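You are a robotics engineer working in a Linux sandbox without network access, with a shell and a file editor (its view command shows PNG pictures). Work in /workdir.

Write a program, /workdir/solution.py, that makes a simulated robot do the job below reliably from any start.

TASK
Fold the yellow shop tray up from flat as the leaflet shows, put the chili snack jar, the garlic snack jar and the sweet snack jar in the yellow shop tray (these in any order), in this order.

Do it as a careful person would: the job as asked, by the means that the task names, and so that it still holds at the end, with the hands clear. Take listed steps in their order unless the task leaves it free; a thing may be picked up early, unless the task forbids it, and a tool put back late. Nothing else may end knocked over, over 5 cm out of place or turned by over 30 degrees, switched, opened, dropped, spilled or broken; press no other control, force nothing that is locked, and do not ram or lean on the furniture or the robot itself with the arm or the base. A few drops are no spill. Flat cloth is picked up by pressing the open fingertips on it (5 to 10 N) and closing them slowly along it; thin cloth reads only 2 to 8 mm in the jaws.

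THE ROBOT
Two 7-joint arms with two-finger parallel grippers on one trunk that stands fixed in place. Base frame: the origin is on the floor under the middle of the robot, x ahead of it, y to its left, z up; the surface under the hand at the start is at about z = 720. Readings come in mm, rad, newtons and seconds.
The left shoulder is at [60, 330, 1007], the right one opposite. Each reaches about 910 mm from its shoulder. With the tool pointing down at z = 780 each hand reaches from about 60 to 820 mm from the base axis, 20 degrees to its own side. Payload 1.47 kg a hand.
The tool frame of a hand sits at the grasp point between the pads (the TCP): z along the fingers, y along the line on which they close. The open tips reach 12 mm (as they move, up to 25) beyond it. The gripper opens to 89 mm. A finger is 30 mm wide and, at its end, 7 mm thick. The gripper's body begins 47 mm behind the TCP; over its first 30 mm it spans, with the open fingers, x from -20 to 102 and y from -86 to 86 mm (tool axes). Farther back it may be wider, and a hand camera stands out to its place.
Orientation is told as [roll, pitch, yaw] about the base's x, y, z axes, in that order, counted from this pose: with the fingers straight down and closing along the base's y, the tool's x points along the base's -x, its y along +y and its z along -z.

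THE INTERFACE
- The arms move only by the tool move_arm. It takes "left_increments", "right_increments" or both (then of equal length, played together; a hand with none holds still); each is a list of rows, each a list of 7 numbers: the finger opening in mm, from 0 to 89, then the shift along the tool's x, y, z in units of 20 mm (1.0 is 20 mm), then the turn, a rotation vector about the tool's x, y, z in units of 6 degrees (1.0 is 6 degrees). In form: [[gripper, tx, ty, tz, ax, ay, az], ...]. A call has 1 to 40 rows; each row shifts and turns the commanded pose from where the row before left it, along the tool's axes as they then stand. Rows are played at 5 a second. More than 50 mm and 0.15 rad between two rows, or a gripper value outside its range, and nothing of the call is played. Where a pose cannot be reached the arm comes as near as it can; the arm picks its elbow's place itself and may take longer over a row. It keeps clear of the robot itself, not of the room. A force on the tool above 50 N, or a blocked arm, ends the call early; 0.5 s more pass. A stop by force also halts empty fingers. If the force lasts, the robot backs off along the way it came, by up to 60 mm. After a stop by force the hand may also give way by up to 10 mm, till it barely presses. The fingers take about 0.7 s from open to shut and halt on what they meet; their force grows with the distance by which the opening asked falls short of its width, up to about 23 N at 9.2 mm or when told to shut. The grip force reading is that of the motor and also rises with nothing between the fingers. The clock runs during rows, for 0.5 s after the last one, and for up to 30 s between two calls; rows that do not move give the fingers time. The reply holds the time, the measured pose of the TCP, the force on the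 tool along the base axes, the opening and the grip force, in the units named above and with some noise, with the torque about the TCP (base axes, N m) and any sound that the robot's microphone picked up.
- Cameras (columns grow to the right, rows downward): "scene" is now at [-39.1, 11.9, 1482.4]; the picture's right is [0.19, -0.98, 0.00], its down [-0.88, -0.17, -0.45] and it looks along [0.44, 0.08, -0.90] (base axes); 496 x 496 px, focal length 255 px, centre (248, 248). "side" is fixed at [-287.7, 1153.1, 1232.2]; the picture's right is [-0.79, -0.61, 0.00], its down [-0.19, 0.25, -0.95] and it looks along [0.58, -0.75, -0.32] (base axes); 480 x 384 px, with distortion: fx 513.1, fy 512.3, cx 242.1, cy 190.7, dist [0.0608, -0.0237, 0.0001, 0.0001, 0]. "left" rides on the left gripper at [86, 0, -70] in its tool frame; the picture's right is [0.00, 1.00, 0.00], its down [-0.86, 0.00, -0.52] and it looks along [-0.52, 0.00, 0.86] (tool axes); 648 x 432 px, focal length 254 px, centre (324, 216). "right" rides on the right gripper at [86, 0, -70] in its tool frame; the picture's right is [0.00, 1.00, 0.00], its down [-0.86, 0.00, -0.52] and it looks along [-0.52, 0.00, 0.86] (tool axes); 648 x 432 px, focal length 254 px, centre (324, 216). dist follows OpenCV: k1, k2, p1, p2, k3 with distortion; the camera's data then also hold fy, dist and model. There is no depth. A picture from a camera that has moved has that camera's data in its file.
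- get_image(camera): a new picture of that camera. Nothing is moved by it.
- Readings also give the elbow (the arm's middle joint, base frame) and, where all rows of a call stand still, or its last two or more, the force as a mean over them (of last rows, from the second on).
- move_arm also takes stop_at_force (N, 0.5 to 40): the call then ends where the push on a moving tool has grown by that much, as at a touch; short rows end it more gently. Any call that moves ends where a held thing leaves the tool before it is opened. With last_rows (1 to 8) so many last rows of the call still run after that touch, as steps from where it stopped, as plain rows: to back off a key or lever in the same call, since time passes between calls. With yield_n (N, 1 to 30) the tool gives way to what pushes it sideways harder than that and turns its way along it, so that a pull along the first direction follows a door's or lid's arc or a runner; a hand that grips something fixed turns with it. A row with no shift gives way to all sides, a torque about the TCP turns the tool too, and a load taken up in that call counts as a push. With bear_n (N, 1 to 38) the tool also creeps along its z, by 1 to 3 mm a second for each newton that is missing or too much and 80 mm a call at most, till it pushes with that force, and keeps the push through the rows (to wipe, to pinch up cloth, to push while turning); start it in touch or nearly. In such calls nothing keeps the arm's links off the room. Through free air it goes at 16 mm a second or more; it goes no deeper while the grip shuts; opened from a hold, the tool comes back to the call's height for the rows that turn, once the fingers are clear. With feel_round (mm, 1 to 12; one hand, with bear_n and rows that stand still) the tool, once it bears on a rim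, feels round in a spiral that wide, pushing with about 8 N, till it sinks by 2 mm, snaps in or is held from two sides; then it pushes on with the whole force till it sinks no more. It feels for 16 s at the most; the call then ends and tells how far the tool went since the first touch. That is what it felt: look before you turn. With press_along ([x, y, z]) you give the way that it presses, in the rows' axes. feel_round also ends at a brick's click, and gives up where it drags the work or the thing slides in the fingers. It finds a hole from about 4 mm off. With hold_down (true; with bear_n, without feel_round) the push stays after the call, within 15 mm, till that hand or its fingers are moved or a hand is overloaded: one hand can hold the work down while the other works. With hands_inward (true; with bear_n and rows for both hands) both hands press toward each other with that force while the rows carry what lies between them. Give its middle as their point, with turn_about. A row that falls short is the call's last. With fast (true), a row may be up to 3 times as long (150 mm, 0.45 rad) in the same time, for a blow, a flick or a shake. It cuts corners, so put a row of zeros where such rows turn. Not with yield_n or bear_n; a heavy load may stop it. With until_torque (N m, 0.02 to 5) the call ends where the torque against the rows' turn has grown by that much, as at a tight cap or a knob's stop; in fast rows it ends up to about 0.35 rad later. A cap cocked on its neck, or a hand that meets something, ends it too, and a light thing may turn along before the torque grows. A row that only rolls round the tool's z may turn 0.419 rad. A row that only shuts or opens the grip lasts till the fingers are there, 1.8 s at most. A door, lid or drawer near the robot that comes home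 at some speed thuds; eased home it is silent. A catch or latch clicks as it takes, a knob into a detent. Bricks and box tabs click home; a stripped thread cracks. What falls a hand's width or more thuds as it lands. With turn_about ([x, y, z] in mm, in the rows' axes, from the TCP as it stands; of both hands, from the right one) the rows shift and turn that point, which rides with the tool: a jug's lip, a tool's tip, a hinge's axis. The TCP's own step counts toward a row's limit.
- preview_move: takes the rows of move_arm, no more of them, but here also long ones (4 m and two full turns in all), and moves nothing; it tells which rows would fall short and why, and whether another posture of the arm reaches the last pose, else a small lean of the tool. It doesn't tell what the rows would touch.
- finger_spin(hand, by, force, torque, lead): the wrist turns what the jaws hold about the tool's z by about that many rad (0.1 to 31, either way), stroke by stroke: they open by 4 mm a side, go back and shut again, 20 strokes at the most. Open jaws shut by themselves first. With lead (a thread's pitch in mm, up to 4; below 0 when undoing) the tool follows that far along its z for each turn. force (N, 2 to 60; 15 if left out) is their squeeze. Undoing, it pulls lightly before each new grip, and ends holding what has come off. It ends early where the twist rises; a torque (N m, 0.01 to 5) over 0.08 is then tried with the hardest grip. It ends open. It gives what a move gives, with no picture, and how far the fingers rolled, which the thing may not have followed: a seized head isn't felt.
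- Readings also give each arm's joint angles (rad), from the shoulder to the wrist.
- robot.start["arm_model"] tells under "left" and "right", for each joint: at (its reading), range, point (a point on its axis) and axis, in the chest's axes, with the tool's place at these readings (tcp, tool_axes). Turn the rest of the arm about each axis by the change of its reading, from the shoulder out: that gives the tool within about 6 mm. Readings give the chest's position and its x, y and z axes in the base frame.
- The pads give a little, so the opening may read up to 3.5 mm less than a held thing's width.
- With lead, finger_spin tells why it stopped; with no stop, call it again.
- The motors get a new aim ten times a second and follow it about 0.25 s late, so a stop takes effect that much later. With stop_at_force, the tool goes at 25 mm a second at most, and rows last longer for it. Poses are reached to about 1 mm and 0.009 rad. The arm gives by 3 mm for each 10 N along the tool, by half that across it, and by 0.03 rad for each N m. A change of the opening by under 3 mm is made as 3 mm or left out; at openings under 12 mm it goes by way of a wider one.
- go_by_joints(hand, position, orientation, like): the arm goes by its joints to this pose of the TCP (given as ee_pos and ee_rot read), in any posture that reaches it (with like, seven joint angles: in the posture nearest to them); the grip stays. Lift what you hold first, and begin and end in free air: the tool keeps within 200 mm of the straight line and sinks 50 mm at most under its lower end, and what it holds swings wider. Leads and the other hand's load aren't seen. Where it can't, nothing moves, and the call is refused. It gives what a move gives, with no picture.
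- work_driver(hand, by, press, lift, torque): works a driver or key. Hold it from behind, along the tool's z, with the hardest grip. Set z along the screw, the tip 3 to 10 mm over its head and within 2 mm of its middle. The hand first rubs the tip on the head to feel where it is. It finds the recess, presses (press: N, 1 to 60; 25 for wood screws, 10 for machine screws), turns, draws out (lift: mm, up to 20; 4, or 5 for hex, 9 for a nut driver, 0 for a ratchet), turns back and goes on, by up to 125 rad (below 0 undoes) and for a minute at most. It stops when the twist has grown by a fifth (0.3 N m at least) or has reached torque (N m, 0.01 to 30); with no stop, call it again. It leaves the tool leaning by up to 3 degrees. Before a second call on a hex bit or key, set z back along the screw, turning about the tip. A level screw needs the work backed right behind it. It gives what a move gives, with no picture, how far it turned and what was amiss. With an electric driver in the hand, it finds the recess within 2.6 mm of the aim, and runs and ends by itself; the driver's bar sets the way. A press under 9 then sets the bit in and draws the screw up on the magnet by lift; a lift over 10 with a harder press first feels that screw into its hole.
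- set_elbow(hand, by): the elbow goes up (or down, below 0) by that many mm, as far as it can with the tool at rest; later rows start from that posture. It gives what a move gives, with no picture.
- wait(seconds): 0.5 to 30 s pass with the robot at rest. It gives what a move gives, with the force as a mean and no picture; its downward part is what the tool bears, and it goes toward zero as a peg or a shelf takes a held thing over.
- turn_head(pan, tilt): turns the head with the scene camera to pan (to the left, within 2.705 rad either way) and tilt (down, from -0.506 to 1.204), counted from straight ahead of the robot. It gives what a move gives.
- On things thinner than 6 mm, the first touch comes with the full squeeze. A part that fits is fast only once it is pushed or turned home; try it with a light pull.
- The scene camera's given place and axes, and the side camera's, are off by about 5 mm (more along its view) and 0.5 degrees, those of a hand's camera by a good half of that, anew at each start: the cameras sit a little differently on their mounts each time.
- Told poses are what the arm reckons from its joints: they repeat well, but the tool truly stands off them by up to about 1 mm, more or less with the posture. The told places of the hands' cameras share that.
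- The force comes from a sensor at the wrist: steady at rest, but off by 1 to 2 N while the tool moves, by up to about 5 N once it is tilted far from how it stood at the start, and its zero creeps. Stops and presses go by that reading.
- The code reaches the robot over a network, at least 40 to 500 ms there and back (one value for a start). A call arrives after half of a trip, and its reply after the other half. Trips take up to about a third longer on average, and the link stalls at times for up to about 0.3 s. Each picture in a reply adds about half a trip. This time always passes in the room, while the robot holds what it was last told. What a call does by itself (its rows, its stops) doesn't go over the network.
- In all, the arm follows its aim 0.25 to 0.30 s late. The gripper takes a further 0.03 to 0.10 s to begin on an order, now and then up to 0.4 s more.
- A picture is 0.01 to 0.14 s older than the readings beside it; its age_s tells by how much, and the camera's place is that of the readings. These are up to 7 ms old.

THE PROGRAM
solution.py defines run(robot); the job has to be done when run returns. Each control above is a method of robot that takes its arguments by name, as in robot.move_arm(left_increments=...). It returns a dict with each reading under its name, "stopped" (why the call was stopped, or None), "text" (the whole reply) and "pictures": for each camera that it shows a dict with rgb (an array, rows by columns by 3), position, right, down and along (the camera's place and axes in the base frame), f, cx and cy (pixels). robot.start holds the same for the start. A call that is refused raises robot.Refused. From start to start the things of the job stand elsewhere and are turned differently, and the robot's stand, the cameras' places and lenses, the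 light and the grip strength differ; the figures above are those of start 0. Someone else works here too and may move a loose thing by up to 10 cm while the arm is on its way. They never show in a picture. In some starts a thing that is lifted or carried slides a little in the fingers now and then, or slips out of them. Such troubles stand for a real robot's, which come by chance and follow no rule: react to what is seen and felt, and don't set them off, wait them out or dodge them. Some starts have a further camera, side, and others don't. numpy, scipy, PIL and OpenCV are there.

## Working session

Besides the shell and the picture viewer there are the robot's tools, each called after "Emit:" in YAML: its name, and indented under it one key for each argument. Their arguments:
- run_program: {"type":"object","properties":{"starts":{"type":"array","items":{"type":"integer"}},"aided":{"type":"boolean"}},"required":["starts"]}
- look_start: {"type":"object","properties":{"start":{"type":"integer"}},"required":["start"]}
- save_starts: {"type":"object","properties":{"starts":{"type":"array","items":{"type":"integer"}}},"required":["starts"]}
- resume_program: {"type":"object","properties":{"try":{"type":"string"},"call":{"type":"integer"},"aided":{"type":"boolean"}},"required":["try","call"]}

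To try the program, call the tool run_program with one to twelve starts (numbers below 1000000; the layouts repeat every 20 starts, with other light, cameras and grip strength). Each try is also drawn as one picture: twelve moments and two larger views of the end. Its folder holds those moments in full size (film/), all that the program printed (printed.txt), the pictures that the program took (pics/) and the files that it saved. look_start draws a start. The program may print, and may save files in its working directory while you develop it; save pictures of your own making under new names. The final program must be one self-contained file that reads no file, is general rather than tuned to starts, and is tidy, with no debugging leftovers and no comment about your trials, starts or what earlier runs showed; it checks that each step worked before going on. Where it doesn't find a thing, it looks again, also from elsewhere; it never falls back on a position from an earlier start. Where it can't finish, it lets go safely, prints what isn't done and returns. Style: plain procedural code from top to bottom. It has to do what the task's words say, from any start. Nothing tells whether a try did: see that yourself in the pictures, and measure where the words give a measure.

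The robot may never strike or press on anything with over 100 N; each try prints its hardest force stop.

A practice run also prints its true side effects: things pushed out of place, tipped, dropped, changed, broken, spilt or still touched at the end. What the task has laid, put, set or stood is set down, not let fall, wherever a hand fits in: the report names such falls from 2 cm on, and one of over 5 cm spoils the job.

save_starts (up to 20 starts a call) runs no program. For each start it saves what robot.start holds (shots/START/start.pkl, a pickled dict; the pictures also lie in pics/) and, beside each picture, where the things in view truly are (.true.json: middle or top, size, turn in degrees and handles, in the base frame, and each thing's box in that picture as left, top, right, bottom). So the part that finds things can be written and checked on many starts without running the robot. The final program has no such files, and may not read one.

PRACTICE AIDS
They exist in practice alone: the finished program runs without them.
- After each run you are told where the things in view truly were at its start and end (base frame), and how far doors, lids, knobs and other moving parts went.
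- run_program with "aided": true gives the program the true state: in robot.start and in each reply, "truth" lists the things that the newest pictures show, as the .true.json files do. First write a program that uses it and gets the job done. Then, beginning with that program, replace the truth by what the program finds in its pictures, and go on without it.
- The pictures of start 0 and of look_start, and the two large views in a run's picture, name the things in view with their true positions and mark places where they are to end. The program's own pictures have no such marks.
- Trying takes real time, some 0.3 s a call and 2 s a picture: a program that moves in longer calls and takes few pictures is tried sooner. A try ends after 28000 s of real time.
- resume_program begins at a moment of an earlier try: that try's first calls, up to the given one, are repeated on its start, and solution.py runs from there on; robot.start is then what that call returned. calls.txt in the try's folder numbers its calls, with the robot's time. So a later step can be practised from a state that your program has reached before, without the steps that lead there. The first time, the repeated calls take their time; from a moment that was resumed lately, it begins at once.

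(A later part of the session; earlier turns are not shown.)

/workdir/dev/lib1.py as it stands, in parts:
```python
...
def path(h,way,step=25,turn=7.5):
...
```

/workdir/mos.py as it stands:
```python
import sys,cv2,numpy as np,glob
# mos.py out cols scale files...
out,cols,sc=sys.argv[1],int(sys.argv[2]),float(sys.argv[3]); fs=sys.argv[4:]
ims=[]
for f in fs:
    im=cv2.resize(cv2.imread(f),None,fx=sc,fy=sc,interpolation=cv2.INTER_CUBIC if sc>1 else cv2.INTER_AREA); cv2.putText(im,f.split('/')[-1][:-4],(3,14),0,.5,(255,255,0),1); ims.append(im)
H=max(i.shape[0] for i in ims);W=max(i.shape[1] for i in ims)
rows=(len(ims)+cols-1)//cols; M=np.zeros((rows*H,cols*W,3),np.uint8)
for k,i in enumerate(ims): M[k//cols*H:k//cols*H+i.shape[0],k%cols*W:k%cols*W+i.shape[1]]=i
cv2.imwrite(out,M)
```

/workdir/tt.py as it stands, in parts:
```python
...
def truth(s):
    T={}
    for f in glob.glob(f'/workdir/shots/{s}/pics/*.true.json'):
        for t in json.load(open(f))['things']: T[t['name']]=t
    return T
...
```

```bash
cd /workdir; head -36 runs/038_start1/printed.txt | cut -c1-200
```

```text
STATE  bw=86.3 fw=86.7 lbe=76.2 lfe=79.1 riw=106.6 row=89.6 rwt=70.1 off [0. 0.] 0.0
pinch tip [105.   -0.2   9.6] F [ 0.7 -0.5  0. ] 9.2 27.9 STATE  bw=86.1 fw=86.5 lbe=76.2 lfe=79.1 riw=109.9 row=90.0 rwt=70.2 off [0. 0.] 0.0
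over tip [101.3  -0.2  63.1] F [ 0.6 -0.3  0. ] 0.0 21.5 STATE  bw=85.3 fw=86.1 lbe=76.2 lfe=79.1 riw=104.1 row=89.6 rwt=74.9 off [0.6 0.1] 0.1
59 tip [101.1  -0.1  59.7] F [ 0.6 -0.3  0. ] 0.0 21.0 STATE  bw=85.3 fw=86.1 lbe=76.2 lfe=79.1 riw=104.1 row=89.6 rwt=74.9 off [0.6 0.1] 0.1
57 tip [100.9   0.   57.7] F [ 0.5 -0.2  0.3] 0.0 21.1 STATE  bw=85.0 fw=85.9 lbe=76.2 lfe=79.1 riw=102.1 row=89.6 rwt=77.0 off [0.6 0.1] 0.1
  NOTE 304.7 ['heard: click, click']
55 tip [100.5   0.2  57.2] F [ 1.1 -1.2  2.9] 0.0 21.3 STATE  bw=87.5 fw=87.5 lbe=76.2 lfe=79.1 riw=98.6 row=89.5 rwt=80.5 off [0.6 0.1] 0.1
off tip [101.2  -0.2 100. ] F [ 0.9 -0.3 -0.1] 0.0 21.1 STATE  bw=87.7 fw=87.6 lbe=76.2 lfe=79.1 riw=98.6 row=89.5 rwt=80.5 off [0.6 0.1] 0.1
press right [-62.7  19.5   2.8] [ 2.2 -1.  28.6] 315.9 [  1. -14.  -4. 152.  -1.  42.   5.] [  56.   39.   -2.  101.    1.   41. -132.]
STATE  bw=87.7 fw=87.7 lbe=76.2 lfe=79.1 riw=90.9 row=89.3 rwt=88.3 off [-2.   0.2] 0.0
table tip [226.4 -28.9   0.3] F [0.1 0.3 0.2] in tip [221.7 -29.6   2.9] F [ 4.4 -0.1  0.1] 
two tip [220.8  28.    2.5] F [5.3 0.6 0.3] STATE  bw=87.7 fw=87.7 lbe=76.2 lfe=79.1 liw=2.0 low=3.0 lwt=2.3 riw=90.7 row=89.3 rwt=88.6 off [-1.1 -0.5] -0.2
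70 tip [146.5   0.9  98.5] F [ 0.9  0.6 -0.2] STATE  bw=87.0 fw=87.7 lbe=85.4 lfe=85.9 liw=8.3 low=58.6 lwt=14.4 riw=90.6 row=89.3 rwt=88.6 off [-1.  -0.3] -0.2
STATE  bw=87.3 fw=87.7 lbe=85.5 lfe=85.9 low=27.6 lwt=6.1 riw=90.6 row=89.3 rwt=88.6 off [-1.  -0.3] -0.2
up tip [121.3  -0.2  96.1] F [ 0.8  0.4 -0.2] 54.5 0.1 STATE  bw=87.6 fw=87.7 liw=6.3 low=82.1 lwt=12.3 riw=90.6 row=89.3 rwt=88.6 off [-1.  -0.3] -0.2
160 tip [73.8 -0.6 65. ] F [ 0.8 -0.9  2.5] 54.5 0.0 STATE  bw=87.6 fw=87.7 liw=12.4 low=90.5 lwt=63.6 riw=90.6 row=89.3 rwt=88.6 off [-1.  -0.3] -0.2
52 tip [63.6 -0.3 52.4] F [0.8 0.6 2.1] 54.8 0.0 STATE  bw=87.6 fw=87.7 liw=10.4 low=90.5 lwt=83.4 riw=90.6 row=89.3 rwt=88.6 off [-1.  -0.3] -0.2
38 tip [67.6 -0.8 38.8] F [0.1 0.1 3.3] 48.0 0.9 STATE  bw=87.7 fw=87.7 liw=15.4 low=90.5 lwt=99.5 riw=90.6 row=89.3 rwt=88.6 off [-1.  -0.3] -0.2
26 tip [71.2 -0.6 26.5] F [-0.5 -0.2  2.8] 40.5 0.4 STATE  bw=87.7 fw=87.7 liw=33.9 low=90.5 lwt=99.5 riw=90.6 row=89.3 rwt=88.6 off [-1.  -0.3] -0.2
14 tip [71.3 -0.6 14.3] F [-1.3 -0.6  1.6] 40.5 0.9 STATE  bw=87.7 fw=87.8 liw=44.7 low=90.4 lwt=99.4 riw=90.6 row=89.3 rwt=88.6 off [-1.  -0.3] -0.2
8 tip [76.5 -0.4  8.3] F [-1.1 -0.2  1.6] 35.5 0.8 STATE  bw=87.7 fw=87.8 liw=53.2 low=90.4 lwt=99.3 riw=90.6 row=89.3 rwt=88.6 off [-1.  -0.3] -0.2
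7.5 tip [80.5  0.2  7.2] F [-4.1 -0.1  0.1] 29.5 2.0 STATE  bw=87.7 fw=87.8 liw=58.9 low=90.0 lwt=98.7 riw=90.6 row=89.3 rwt=88.6 off [-1.  -0.3] -0.2
7.5 tip [83.2  0.   7.4] F [-5.2 -0.2  0.8] 25.5 7.4 STATE  bw=87.7 fw=87.8 liw=66.5 low=88.8 lwt=94.3 riw=90.6 row=89.3 rwt=88.6 off [-1.  -0.3] -0.2
8 tip [89.5  0.   8.2] F [-3.   2.1  3.8] 19.5 4.4 STATE  bw=87.8 fw=87.8 liw=88.7 low=88.8 lwt=79.4 riw=90.6 row=89.3 rwt=88.6 off [-1.  -0.3] -0.2
8 tip [92.5  0.1  8.5] F [-4.4  1.9  3.4] 16.5 5.6 STATE  bw=87.8 fw=87.8 liw=96.9 low=89.1 lwt=74.4 riw=90.6 row=89.3 rwt=88.6 off [-1.  -0.3] -0.2
8 tip [95.1 -0.1  8.6] F [0.  1.2 3.7] 13.5 4.6 STATE  bw=87.8 fw=87.8 liw=104.3 low=89.5 lwt=70.4 riw=90.6 row=89.3 rwt=88.6 off [-1.  -0.3] -0.2
97 tip [95.1 -0.2  8.6] F [-2.3  1.5  3.5] 13.5 4.9 STATE  bw=87.8 fw=87.8 liw=104.4 low=89.5 lwt=70.4 riw=90.6 row=89.3 rwt=88.6 off [-1.  -0.3] -0.2
98 tip [95.2 -0.2  8.5] F [-4.4  1.6  3.4] 13.5 4.3 STATE  bw=87.8 fw=87.8 liw=104.6 low=89.5 lwt=70.3 riw=90.6 row=89.3 rwt=88.6 off [-1.  -0.3] -0.2
99 tip [95.5 -0.2  8.6] F [-8.7  0.2  2.1] 13.2 4.4 STATE  bw=87.8 fw=87.8 liw=104.9 low=89.5 lwt=70.2 riw=90.6 row=89.3 rwt=88.6 off [-1.  -0.3] -0.2
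  NOTE 373.3 ['stopped in row 4 (left hand): the held thing left the tool; the commanded pose is now the measured one']
100 tip [96.5  0.2  8.5] F [-8.1  0.1  1.6] 12.8 3.9 STATE  bw=87.8 fw=87.8 liw=106.6 low=89.6 lwt=69.8 riw=90.6 row=89.3 rwt=88.6 off [-1.  -0.3] -0.2
101 tip [98.   0.   8.3] F [-7.7  0.2  2. ] 12.8 4.1 STATE  bw=87.8 fw=87.8 liw=108.0 low=89.8 lwt=69.7 riw=90.6 row=89.3 rwt=88.6 off [-1.  -0.3] -0.2
102 tip [98.4  0.   8.3] F [-8.   0.   2.1] 12.8 4.1 STATE  bw=87.8 fw=87.8 liw=108.8 low=89.8 lwt=69.5 riw=90.6 row=89.3 rwt=88.6 off [-1.  -0.3] -0.2
103 tip [99.7  0.2  8.2] F [-8.7  0.4  1.7] 13.2 4.6 STATE  bw=87.8 fw=87.8 liw=108.6 low=89.9 lwt=71.6 riw=90.6 row=89.3 rwt=88.6 off [-1.  -0.3] -0.2
open tip [90.9 -0.5 90.2] F [-0.3 -0.2 -0.3] 30.0 0.0 STATE  bw=87.8 fw=87.8 liw=102.5 low=89.6 lwt=76.5 riw=90.6 row=89.3 rwt=88.7 off [-1.  -0.3] -0.2
pinch tip [104.4   0.2   8.9] F [-3.1  0.2  0.3] 9.2 28.6 STATE  bw=87.8 fw=87.8 liw=102.6 low=89.7 lwt=77.8 riw=90.6 row=89.3 rwt=88.7 off [-1.   0.1] 0.0
```

View /workdir/runs/038_start1/film.png

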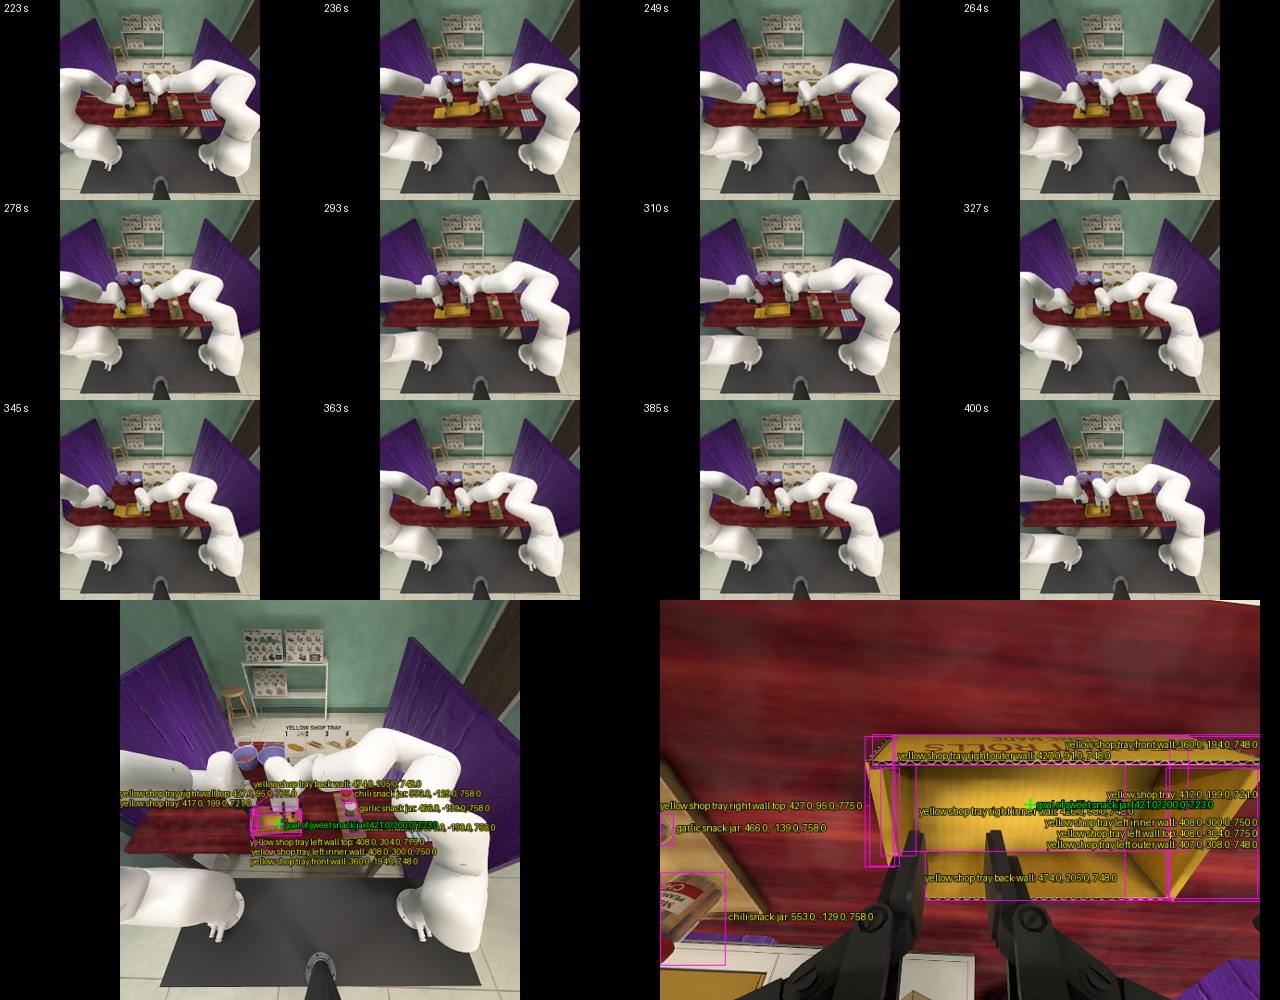

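```bash
cd /workdir; nproc; ls runs/027_start9/pics | head -40 | tr '\n' ' '; cat runs/027_start9/pics/$(ls runs/027_start9/pics | grep json | head -1); f=$(ls runs/027_start9/pics/*.png | awk 'NR%2==1' | head -6); g=$(ls runs/031_start1/pics/*.png | awk 'NR%3==1' | head -6); python mos.py v/a.png 3 0.75 $f $g
```

```text
2
000_left.json 000_left.png 000_right.json 000_right.png 000_scene.json 000_scene.png 000_side.json 000_side.png 007_left.json 007_left.png 013_left.json 013_left.png 019_left.json 019_left.png 029_left.json 029_left.png 036_left.json 036_left.png 038_left.json 038_left.png 041_left.json 041_left.png 052_left.json 052_left.png 061_right.json 061_right.png 067_right.json 067_right.png 069_right.json 069_right.png 072_right.json 072_right.png 081_right.json 081_right.png 088_left.json 088_left.png 091_left.json 091_left.png 093_left.json 093_left.png {"position": [316.6, 227.5, 1103.6], "right": [0.0021, 1.0, 0.0014], "down": [0.8562, -0.0025, 0.5167], "along": [0.5167, 0.0001, -0.8562], "f": 254.4, "cx": 324.0, "cy": 216.0, "age_s": 0.101}
```

View /workdir/v/a.png

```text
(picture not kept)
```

```bash
cd /workdir; cat > lay3.py <<'EOF'
from tt import *
for s in range(20):
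    T=truth(s); d=pickle.load(open(f'shots/{s}/start.pkl','rb'))
    t=T['yellow shop tray']; J=[np.array(T[n+' snack jar']['centre'][:2]) for n in ('chili','garlic','sweet') if n+' snack jar' in T]
    j=np.array(T['jar board']['centre'][:2]); c=np.array([max(j[0]-60,370),j[1]+345])
    R,L=np.array([60,-330]),np.array([60,330])
    lf=[(T[n]['centre'],T[n]['size'],T[n].get('yaw')) for n in T if 'leaf' in n]
    print(s,t['centre'][:2],t['yaw'],'board',j,T['jar board']['yaw'],'->',c,'R spots',[int(np.linalg.norm(c+[0,u]-R)) for u in (-56,0,56)],'L jars',[int(np.linalg.norm(x-L)) for x in J],'hands',np.int_(d['left_ee_pos']),np.int_(d['right_ee_pos']),list(d['pictures']) if 'side' not in d['pictures'] else '',lf)
print(set(n for s in range(20) for n in truth(s) if 'yellow' not in n))
print(truth(0)['chili snack jar'],truth(0)['yellow shop tray inside'] if 'yellow shop tray inside' in truth(0) else '')
EOF
python lay3.py; python mos.py v/a.png 5 0.6 shots/{0..19}/pics/*scene.png
```

```text
0 [414.0, 271.0] -118.0 board [421. -49.] -76.0 -> [370. 296.] R spots [648, 698, 749] L jars [571, 523, 485] hands [ 565  354 1010] [454 -88 996]  []
1 [503.0, 183.0] -84.0 board [ 466. -139.] -83.0 -> [406. 206.] R spots [591, 637, 685] L jars [673, 620, 575] hands [ 410  213 1059] [ 444 -128 1017]  []
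2 [579.0, 276.0] -82.0 board [573. -50.] -86.0 -> [513. 295.] R spots [727, 771, 817] L jars [706, 638, 574] hands [ 406  222 1062] [457 -77 963]  []
3 [545.0, 148.0] -103.0 board [ 516. -224.] -81.0 -> [456. 121.] R spots [559, 600, 643] L jars [765, 717, 678] hands [579 258 966] [ 417 -200 1059]  []
4 [543.0, 186.0] -77.0 board [ 515. -140.] -90.0 -> [455. 205.] R spots [620, 665, 710] L jars [718, 654, 596] hands [ 460  214 1034] [ 445 -126 1058]  []
5 [481.0, 245.0] -99.0 board [ 464. -106.] -90.0 -> [404. 239.] R spots [617, 664, 713] L jars [657, 594, 539] hands [ 453  219 1047] [ 446 -122 1023]  []
6 [551.0, 169.0] -62.0 board [ 519. -166.] -77.0 -> [459. 179.] R spots [603, 646, 691] L jars [722, 675, 635] hands [ 417  198 1047] [ 588 -284  974]  [([815.0, -27.0, 853.0], [420.0, 193.0, 265.0], -90.0)]
7 [604.0, 169.0] -96.0 board [ 572. -133.] -86.0 -> [512. 212.] R spots [663, 705, 749] L jars [753, 690, 632] hands [ 431  166 1015] [ 557 -254  983]  []
8 [477.0, 221.0] -61.0 board [ 525. -111.] -74.0 -> [465. 234.] R spots [649, 694, 740] L jars [689, 640, 600] hands [455 270 990] [ 454  -89 1000]  []
9 [486.0, 192.0] -119.0 board [519. -95.] -90.0 -> [459. 250.] R spots [658, 703, 750] L jars [692, 625, 564] hands [ 402  227 1034] [ 492 -160  973]  []Traceback (most recent call last):
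  File "/workdir/lay3.py", line 5, in <module>
    j=np.array(T['jar board']['centre'][:2]); c=np.array([max(j[0]-60,370),j[1]+345])
               ~^^^^^^^^^^^^^
KeyError: 'jar board'
```

View /workdir/v/a.png

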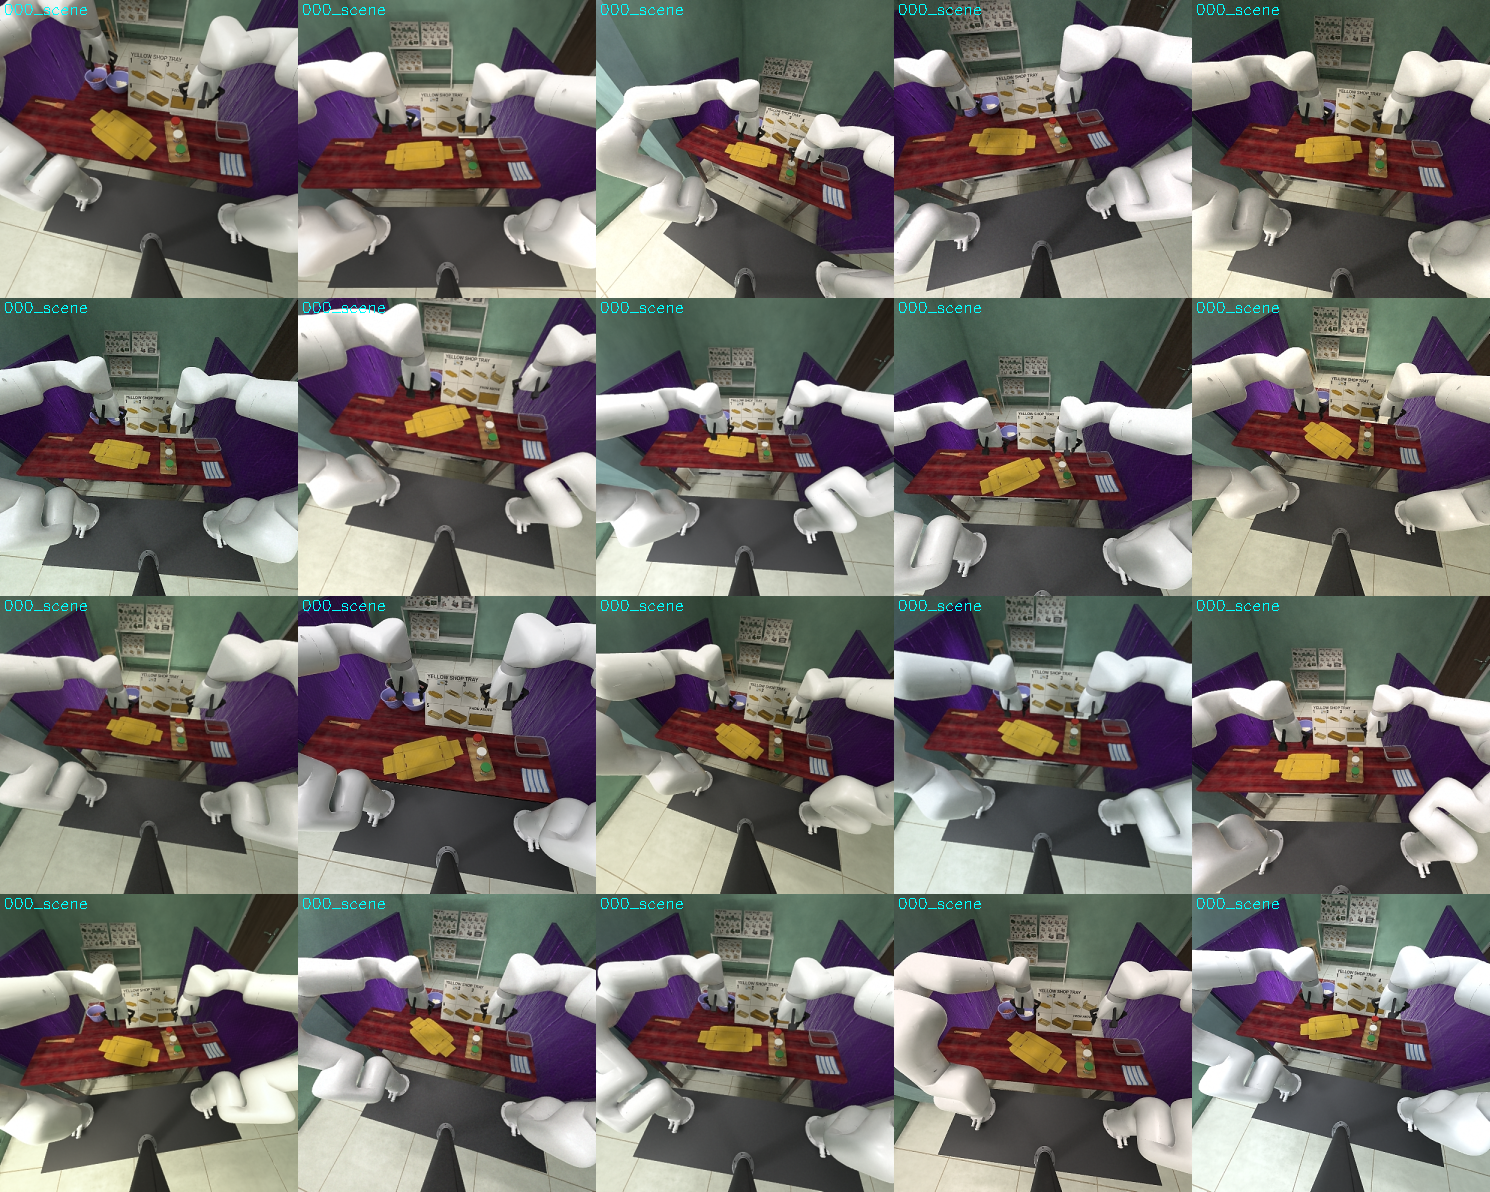

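```bash
mkdir -p /workdir/src && cd /workdir && cat > rect.py <<'EOF'
import json,sys,cv2,numpy as np
def load(f):
    d=json.load(open(f[:-4]+'.json')); d['rgb']=cv2.imread(f)[:,:,::-1].copy(); return d
def proj(d,P):
    q=(P-np.array(d['position']))@np.array([d['right'],d['down'],d['along']]).T
    return q[...,:2]/q[...,2:]*d['f']+[d['cx'],d['cy']]
if __name__=='__main__':
    d=load('runs/027_start9/pics/019_left.png'); print({k:v for k,v in d.items() if k!='rgb'})
    c=np.array(d['position']); g=np.mgrid[-30:190:0.2,-130:130:0.2]
    P=np.stack([c[0]-g[1],c[1]+g[0],np.full_like(g[0],723)],-1); m=(proj(d,P)-.5).astype(np.float32)
    im=cv2.remap(d['rgb'][:,:,::-1],m[...,0],m[...,1],cv2.INTER_CUBIC); cv2.imwrite('v/a.png',im)
EOF
python rect.py; python - <<'EOF'
import sys; sys.path.insert(0,'/workdir')
from tt import *
T={}
for s in (1,3,4,5): T.update(truth(s))
for n,t in T.items():
    if 'left' not in n: print(n,t.get('size'),t.get('centre',t.get('top'))[2])
for s in range(10,20):
    T=truth(s); J=[np.array(T[n+' snack jar']['centre'][:2]) for n in ('chili','garlic','sweet') if n+' snack jar' in T]
    j=np.mean(J,0); c=np.array([max(j[0]-60,370),j[1]+345]); R,L=np.array([60,-330]),np.array([60,330]); t=T['yellow shop tray']
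    print(s,len(J),t['centre'][:2],t['yaw'],c.round(),'R spots',[int(np.linalg.norm(c+[0,u]-R)) for u in (-56,0,56)],'L jars',[int(np.linalg.norm(x-L)) for x in J])
EOF
```

```text
{'position': [455.3, 329.6, 857.6], 'right': [-0.9995, -0.0314, -0.0047], 'down': [-0.0293, 0.8562, 0.5158], 'along': [-0.0122, 0.5157, -0.8567], 'f': 254.4, 'cx': 324.0, 'cy': 216.0, 'age_s': 0.089}
yellow shop tray [216.0, 113.0, 3.0] 721.0
chili snack jar [50.0, 50.0, 68.0] 758.0
yellow shop tray inside [172.0, 86.0] 723.0
garlic snack jar [50.0, 50.0, 68.0] 758.0
sweet snack jar [50.0, 50.0, 68.0] 758.0
jar board [110.0, 270.0, 12.0] 726.0
yellow shop tray right inner wall None 721.0
yellow shop tray right wall top None 721.0
yellow shop tray front wall None 721.0
yellow shop tray right front ear None 721.0
yellow shop tray right outer wall None 721.0
yellow shop tray back wall None 721.0
yellow shop tray right back ear None 721.0
wide bowl [158.0, 158.0, 82.0] 761.0
10 3 [530.0, 193.0] -100.0 [459. 193.] R spots [614, 658, 703] L jars [723, 665, 615]
11 3 [340.0, 194.0] -66.0 [370. 229.] R spots [590, 638, 688] L jars [582, 545, 521]
12 3 [439.0, 217.0] -113.0 [409. 259.] R spots [637, 684, 733] L jars [639, 583, 536]
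13 3 [491.0, 167.0] -110.0 [459. 198.] R spots [618, 661, 707] L jars [730, 661, 598]
14 3 [514.0, 243.0] -89.0 [464. 257.] R spots [667, 712, 759] L jars [695, 624, 557]
15 3 [453.0, 70.0] -109.0 [412.  88.] R spots [504, 546, 590] L jars [763, 717, 677]
16 3 [472.0, 258.0] -122.0 [414. 263.] R spots [643, 690, 739] L jars [648, 584, 526]
17 3 [554.0, 185.0] -86.0 [455. 204.] R spots [620, 664, 710] L jars [716, 654, 600]
18 3 [449.0, 115.0] -120.0 [370. 131.] R spots [510, 555, 602] L jars [702, 650, 606]
19 3 [529.0, 218.0] -70.0 [465. 244.] R spots [657, 702, 748] L jars [705, 634, 567]
```

View /workdir/v/a.png

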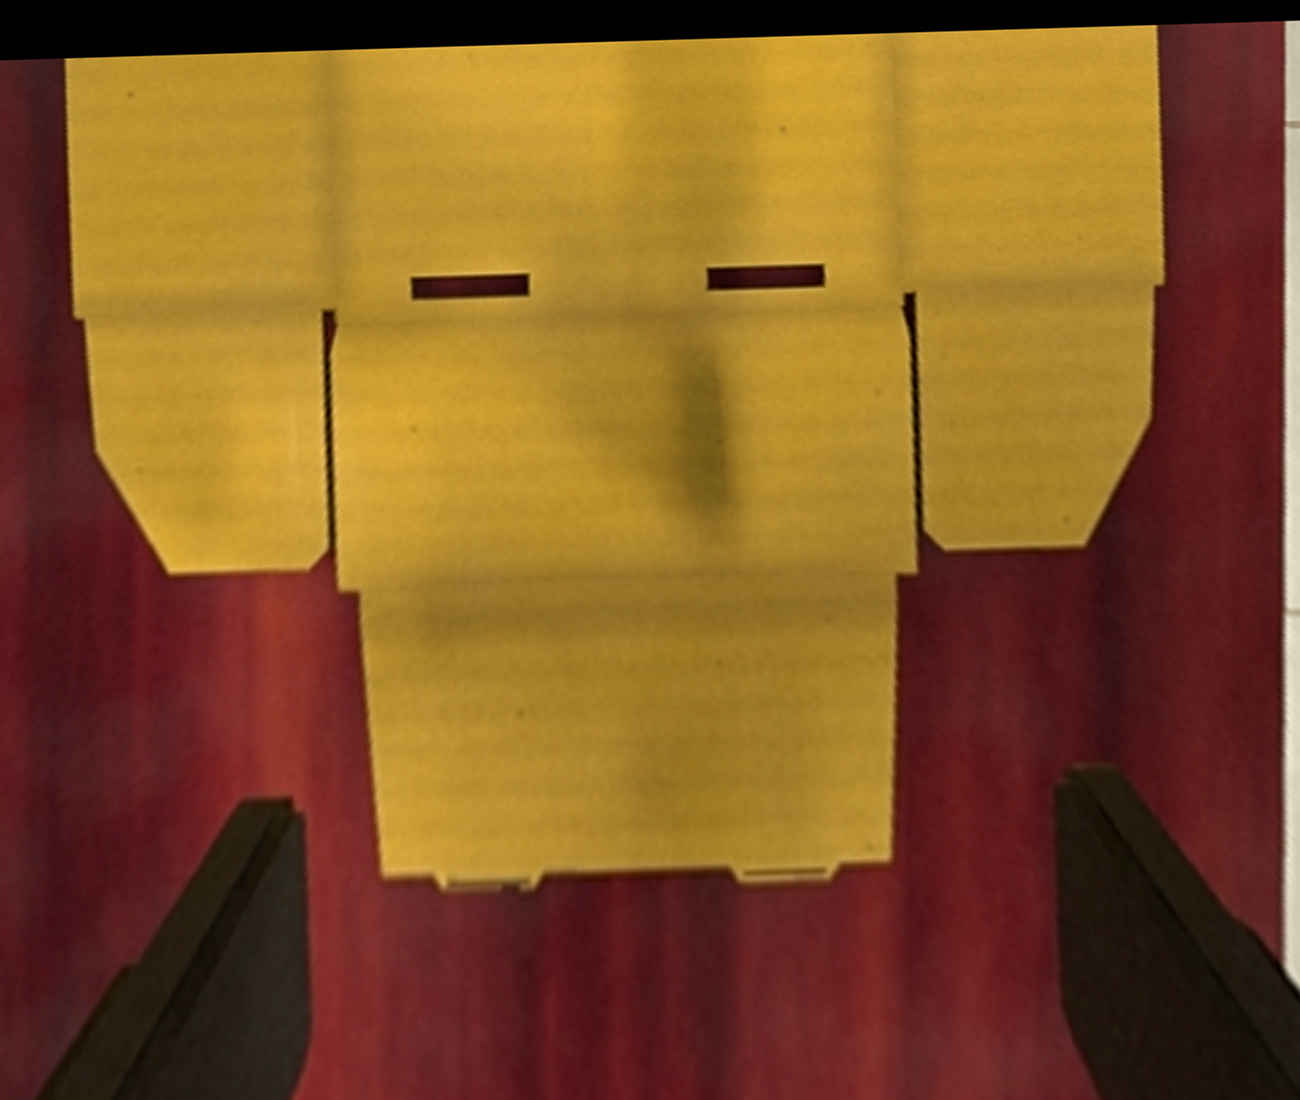

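```bash
cd /workdir; cat runs/*/printed.txt | grep -oE "(stopped|NOTE [0-9.]+ \[|fell short|short)[^]]*" | sed -E 's/[0-9]+(\.[0-9]+)?/N/g; s/left hand|right hand/H/' | sort | uniq -c | sort -rn | cut -c1-330 | head -20; python - <<'EOF'
import pickle
d=pickle.load(open('/workdir/shots/0/start.pkl','rb')); print(list(d)); print({k:(v if k!='rgb' else (v.shape,v.dtype)) for k,v in d['pictures']['left'].items()})
EOF
grep -h -E "^(table|two|135|30 |70 |press)" runs/027_start2/printed.txt runs/031_start1/printed.txt | cut -c1-170
```

```text
     11 NOTE N ['stopped in row N (H): the held thing left the tool; the commanded pose is now the measured one'
      9 stopped in row N (H): the held thing left the tool; the commanded pose is now the measured one'
      6 short by N mm and N rad)'
      3 stopped in row N (H): the force on the tool changed by as much as was asked; the commanded pose now lies on the row's line, as far along as the tool got"
      3 stopped in row N (H): the force on the tool changed by as much as was asked; the commanded pose now lies on the row's line, as far along as the tool got 
      3 NOTE N ['stopped in row N (H): the force on the tool passed its limit at N N (the readings are from after the stop); the commanded pose is now the m'
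      3 NOTE N ['heard: click, click'
      2 stopped in row N (H): the force on the tool passed its limit at N N (the readings are from after the stop) (hand on the other arm); the comm'
      2 short by N mm and N rad)"
      1 stopped': None, 'text': 'H would fall short: row N (row N: the arm would meet the other arm; short by N mm and N rad; no clear posture reaches the last pose from here; it does with the tool turned by [N, N, N
      1 stopped', 'text', 'time', 'left_ee_pos', 'left_ee_rot', 'left_ft_force', 'left_wrist_torque', 'left_width', 'left_gripper_force', 'left_joint angles', 'left_elbow', 'right_ee_pos', 'right_ee_rot', 'right_ft_force', 'right_wrist_torque', 'right_width', 'right_gripper_force', 'right_joint angles', 'right_elbow', "left join
      1 stopped', 'text', 'time', 'left_ee_pos', 'left_ee_rot', 'left_ft_force', 'left_mean force', 'left_wrist_torque', 'left_width', 'left_gripper_force', 'left_joint angles', 'left_elbow', 'right_ee_pos', 'right_ee_rot', 'right_ft_force', 'right_mean force', 'right_wrist_torque', 'right_width', 'right_gripper_force', 'right_j
      1 short': 'row N (row N: the arm would meet the other arm; short by N mm and N rad; no clear posture reaches the last pose from here; it does with the tool turned by [N, N, N
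      1 NOTE N ['stopped in row N (H): the force on the tool passed its limit at N N (the readings are from after the stop); the commanded pose is now the mea'
['stopped', 'text', 'time', 'left_ee_pos', 'left_ee_rot', 'left_ft_force', 'left_wrist_torque', 'left_width', 'left_gripper_force', 'left_joint angles', 'left_elbow', 'right_ee_pos', 'right_ee_rot', 'right_ft_force', 'right_wrist_torque', 'right_width', 'right_gripper_force', 'right_joint angles', 'right_elbow', 'chest position', 'chest axes', 'head pan, tilt', 'pictures', 'arm_model']
{'position': array([ 479.8,  354.9, 1079.6]), 'right': array([-6.e-04,  1.e+00, -6.e-04]), 'down': array([0.8553, 0.0009, 0.5182]), 'along': array([ 5.182e-01, -2.000e-04, -8.553e-01]), 'f': 254.4, 'cx': 324.0, 'cy': 216.0, 'age_s': 0.041, 'rgb': ((432, 648, 3), dtype('uint8'))}
press right [-101.1   46.4    3.4] [-2.9  1.2 36.6] 32.4 [ 32.  43. -34.  93.  29.  53. -10.] [  45.   56.    8.   71.   -9.   52. -128.]
table tip [ -43.8 -116.6    0.1] F [0.2 0.3 1.5] in tip [ -42.7 -108.7    4.4] F [ 0.6 -8.9 -0.9] 
two tip [   5.6 -106.9    1.6] F [ 1.5 -9.5 -1.2] STATE  bw=6.3 off [1.1 2.3] 0.8
30 tip [ -18.5 -102.8   18.7] F [  2.9 -11.   -1.4] STATE  bw=21.3 fw=2.4 off [1.1 2.5] 0.8
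135.5 tip [-20.4 -24.   33.6] F [ 0.6 -5.9  1.7] STATE  bw=135.4 lbe=-1.9 rbe=-1.9 off [1.1 2.5] 0.8
press left [-24.4  36.3   2.5] [ 0.2 -5.6 40.4] 85.0 [ 19.  29. -17. 122.  17.  30.  -8.] [  51.   47.   12.   78.  -10.   56. -119.]
table tip [  36.7 -117.4    1.5] F [0.4 0.2 0.4] in tip [  34.7 -107.9    0.8] F [ 1.6 -9.5  0.7] 
two tip [  83.7 -104.9    1.8] F [ 2.3 -8.6 -1.8] STATE  bw=80.7 fw=6.7 off [1.2 2.1] 0.8
30 tip [  60.5 -101.1   15.7] F [ 0.8 -9.2 -2.5] STATE  bw=80.7 fw=22.1 off [1.2 2.3] 0.8
135.5 tip [ 59.7 -19.6  36.3] F [ 0.5 -5.6  2.6] STATE  bw=80.7 fw=135.8 lfe=-2.5 rfe=-2.5 off [1.2 2.5] 1.1
press right [-66.2  18.9   3.2] [-1.9  0.3 31. ] 134.3 [ 13.   9. -27. 127.   6.  45. -12.] [  48.   68.    5.   47.   -5.   63. -132.]
press left [-66.1  20.8   2.4] [-1.5 -3.8 31.5] 178.8 [  7.  10.   2. 149.  -1.  20.  15.] [  50.   21.   -3.  109.    1.   50. -139.]
table tip [227.6 -29.5   0.8] F [ 0.6 -0.2  0.1] in tip [222.3 -28.7   2.4] F [ 4.  -0.1  0.2] 
two tip [221.7  29.2   3.6] F [3.8 1.  0.2] STATE  bw=77.7 fw=76.1 lbe=88.2 lfe=90.9 row=3.5 rwt=2.1 off [0. 0.] 0.0
70 tip [146.5  -0.7  99.5] F [ 1.3 -0.  -0.5] STATE  bw=77.7 fw=76.1 lbe=88.2 lfe=90.9 rbe=91.1 rfe=91.9 riw=7.8 row=62.7 rwt=8.6 off [0. 0.] 0.0
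press right [-60.9  17.4  19.5] [-0.6  0.7 11.1] 288.1 [  3. -14.  -6. 152.  -2.  42.   4.] [  55.   37.   -1.  100.   -1.   43. -130.]
table tip [227.3 -28.5   0.3] F [0.2 0.3 1.5] in tip [222.3 -28.8   2.3] F [ 5.2  0.7 -0.2] 
two tip [221.7  29.2   2.3] F [5.7 1.1 0.5] STATE  bw=89.7 fw=91.6 lbe=85.8 liw=2.4 low=2.6 lwt=2.7 rbe=125.9 rfe=135.1 riw=30.3 row=84.0 rwt=77.6 off [-0.  -0.2] 0.0
70 tip [146.3   0.1  98.7] F [ 1.1  0.8 -0.1] STATE  bw=89.8 fw=91.6 lbe=87.4 liw=8.5 low=62.0 lwt=9.3 rbe=125.2 rfe=133.9 riw=30.2 row=84.0 rwt=77.9 off [-0.  -0.4] 0.0
```

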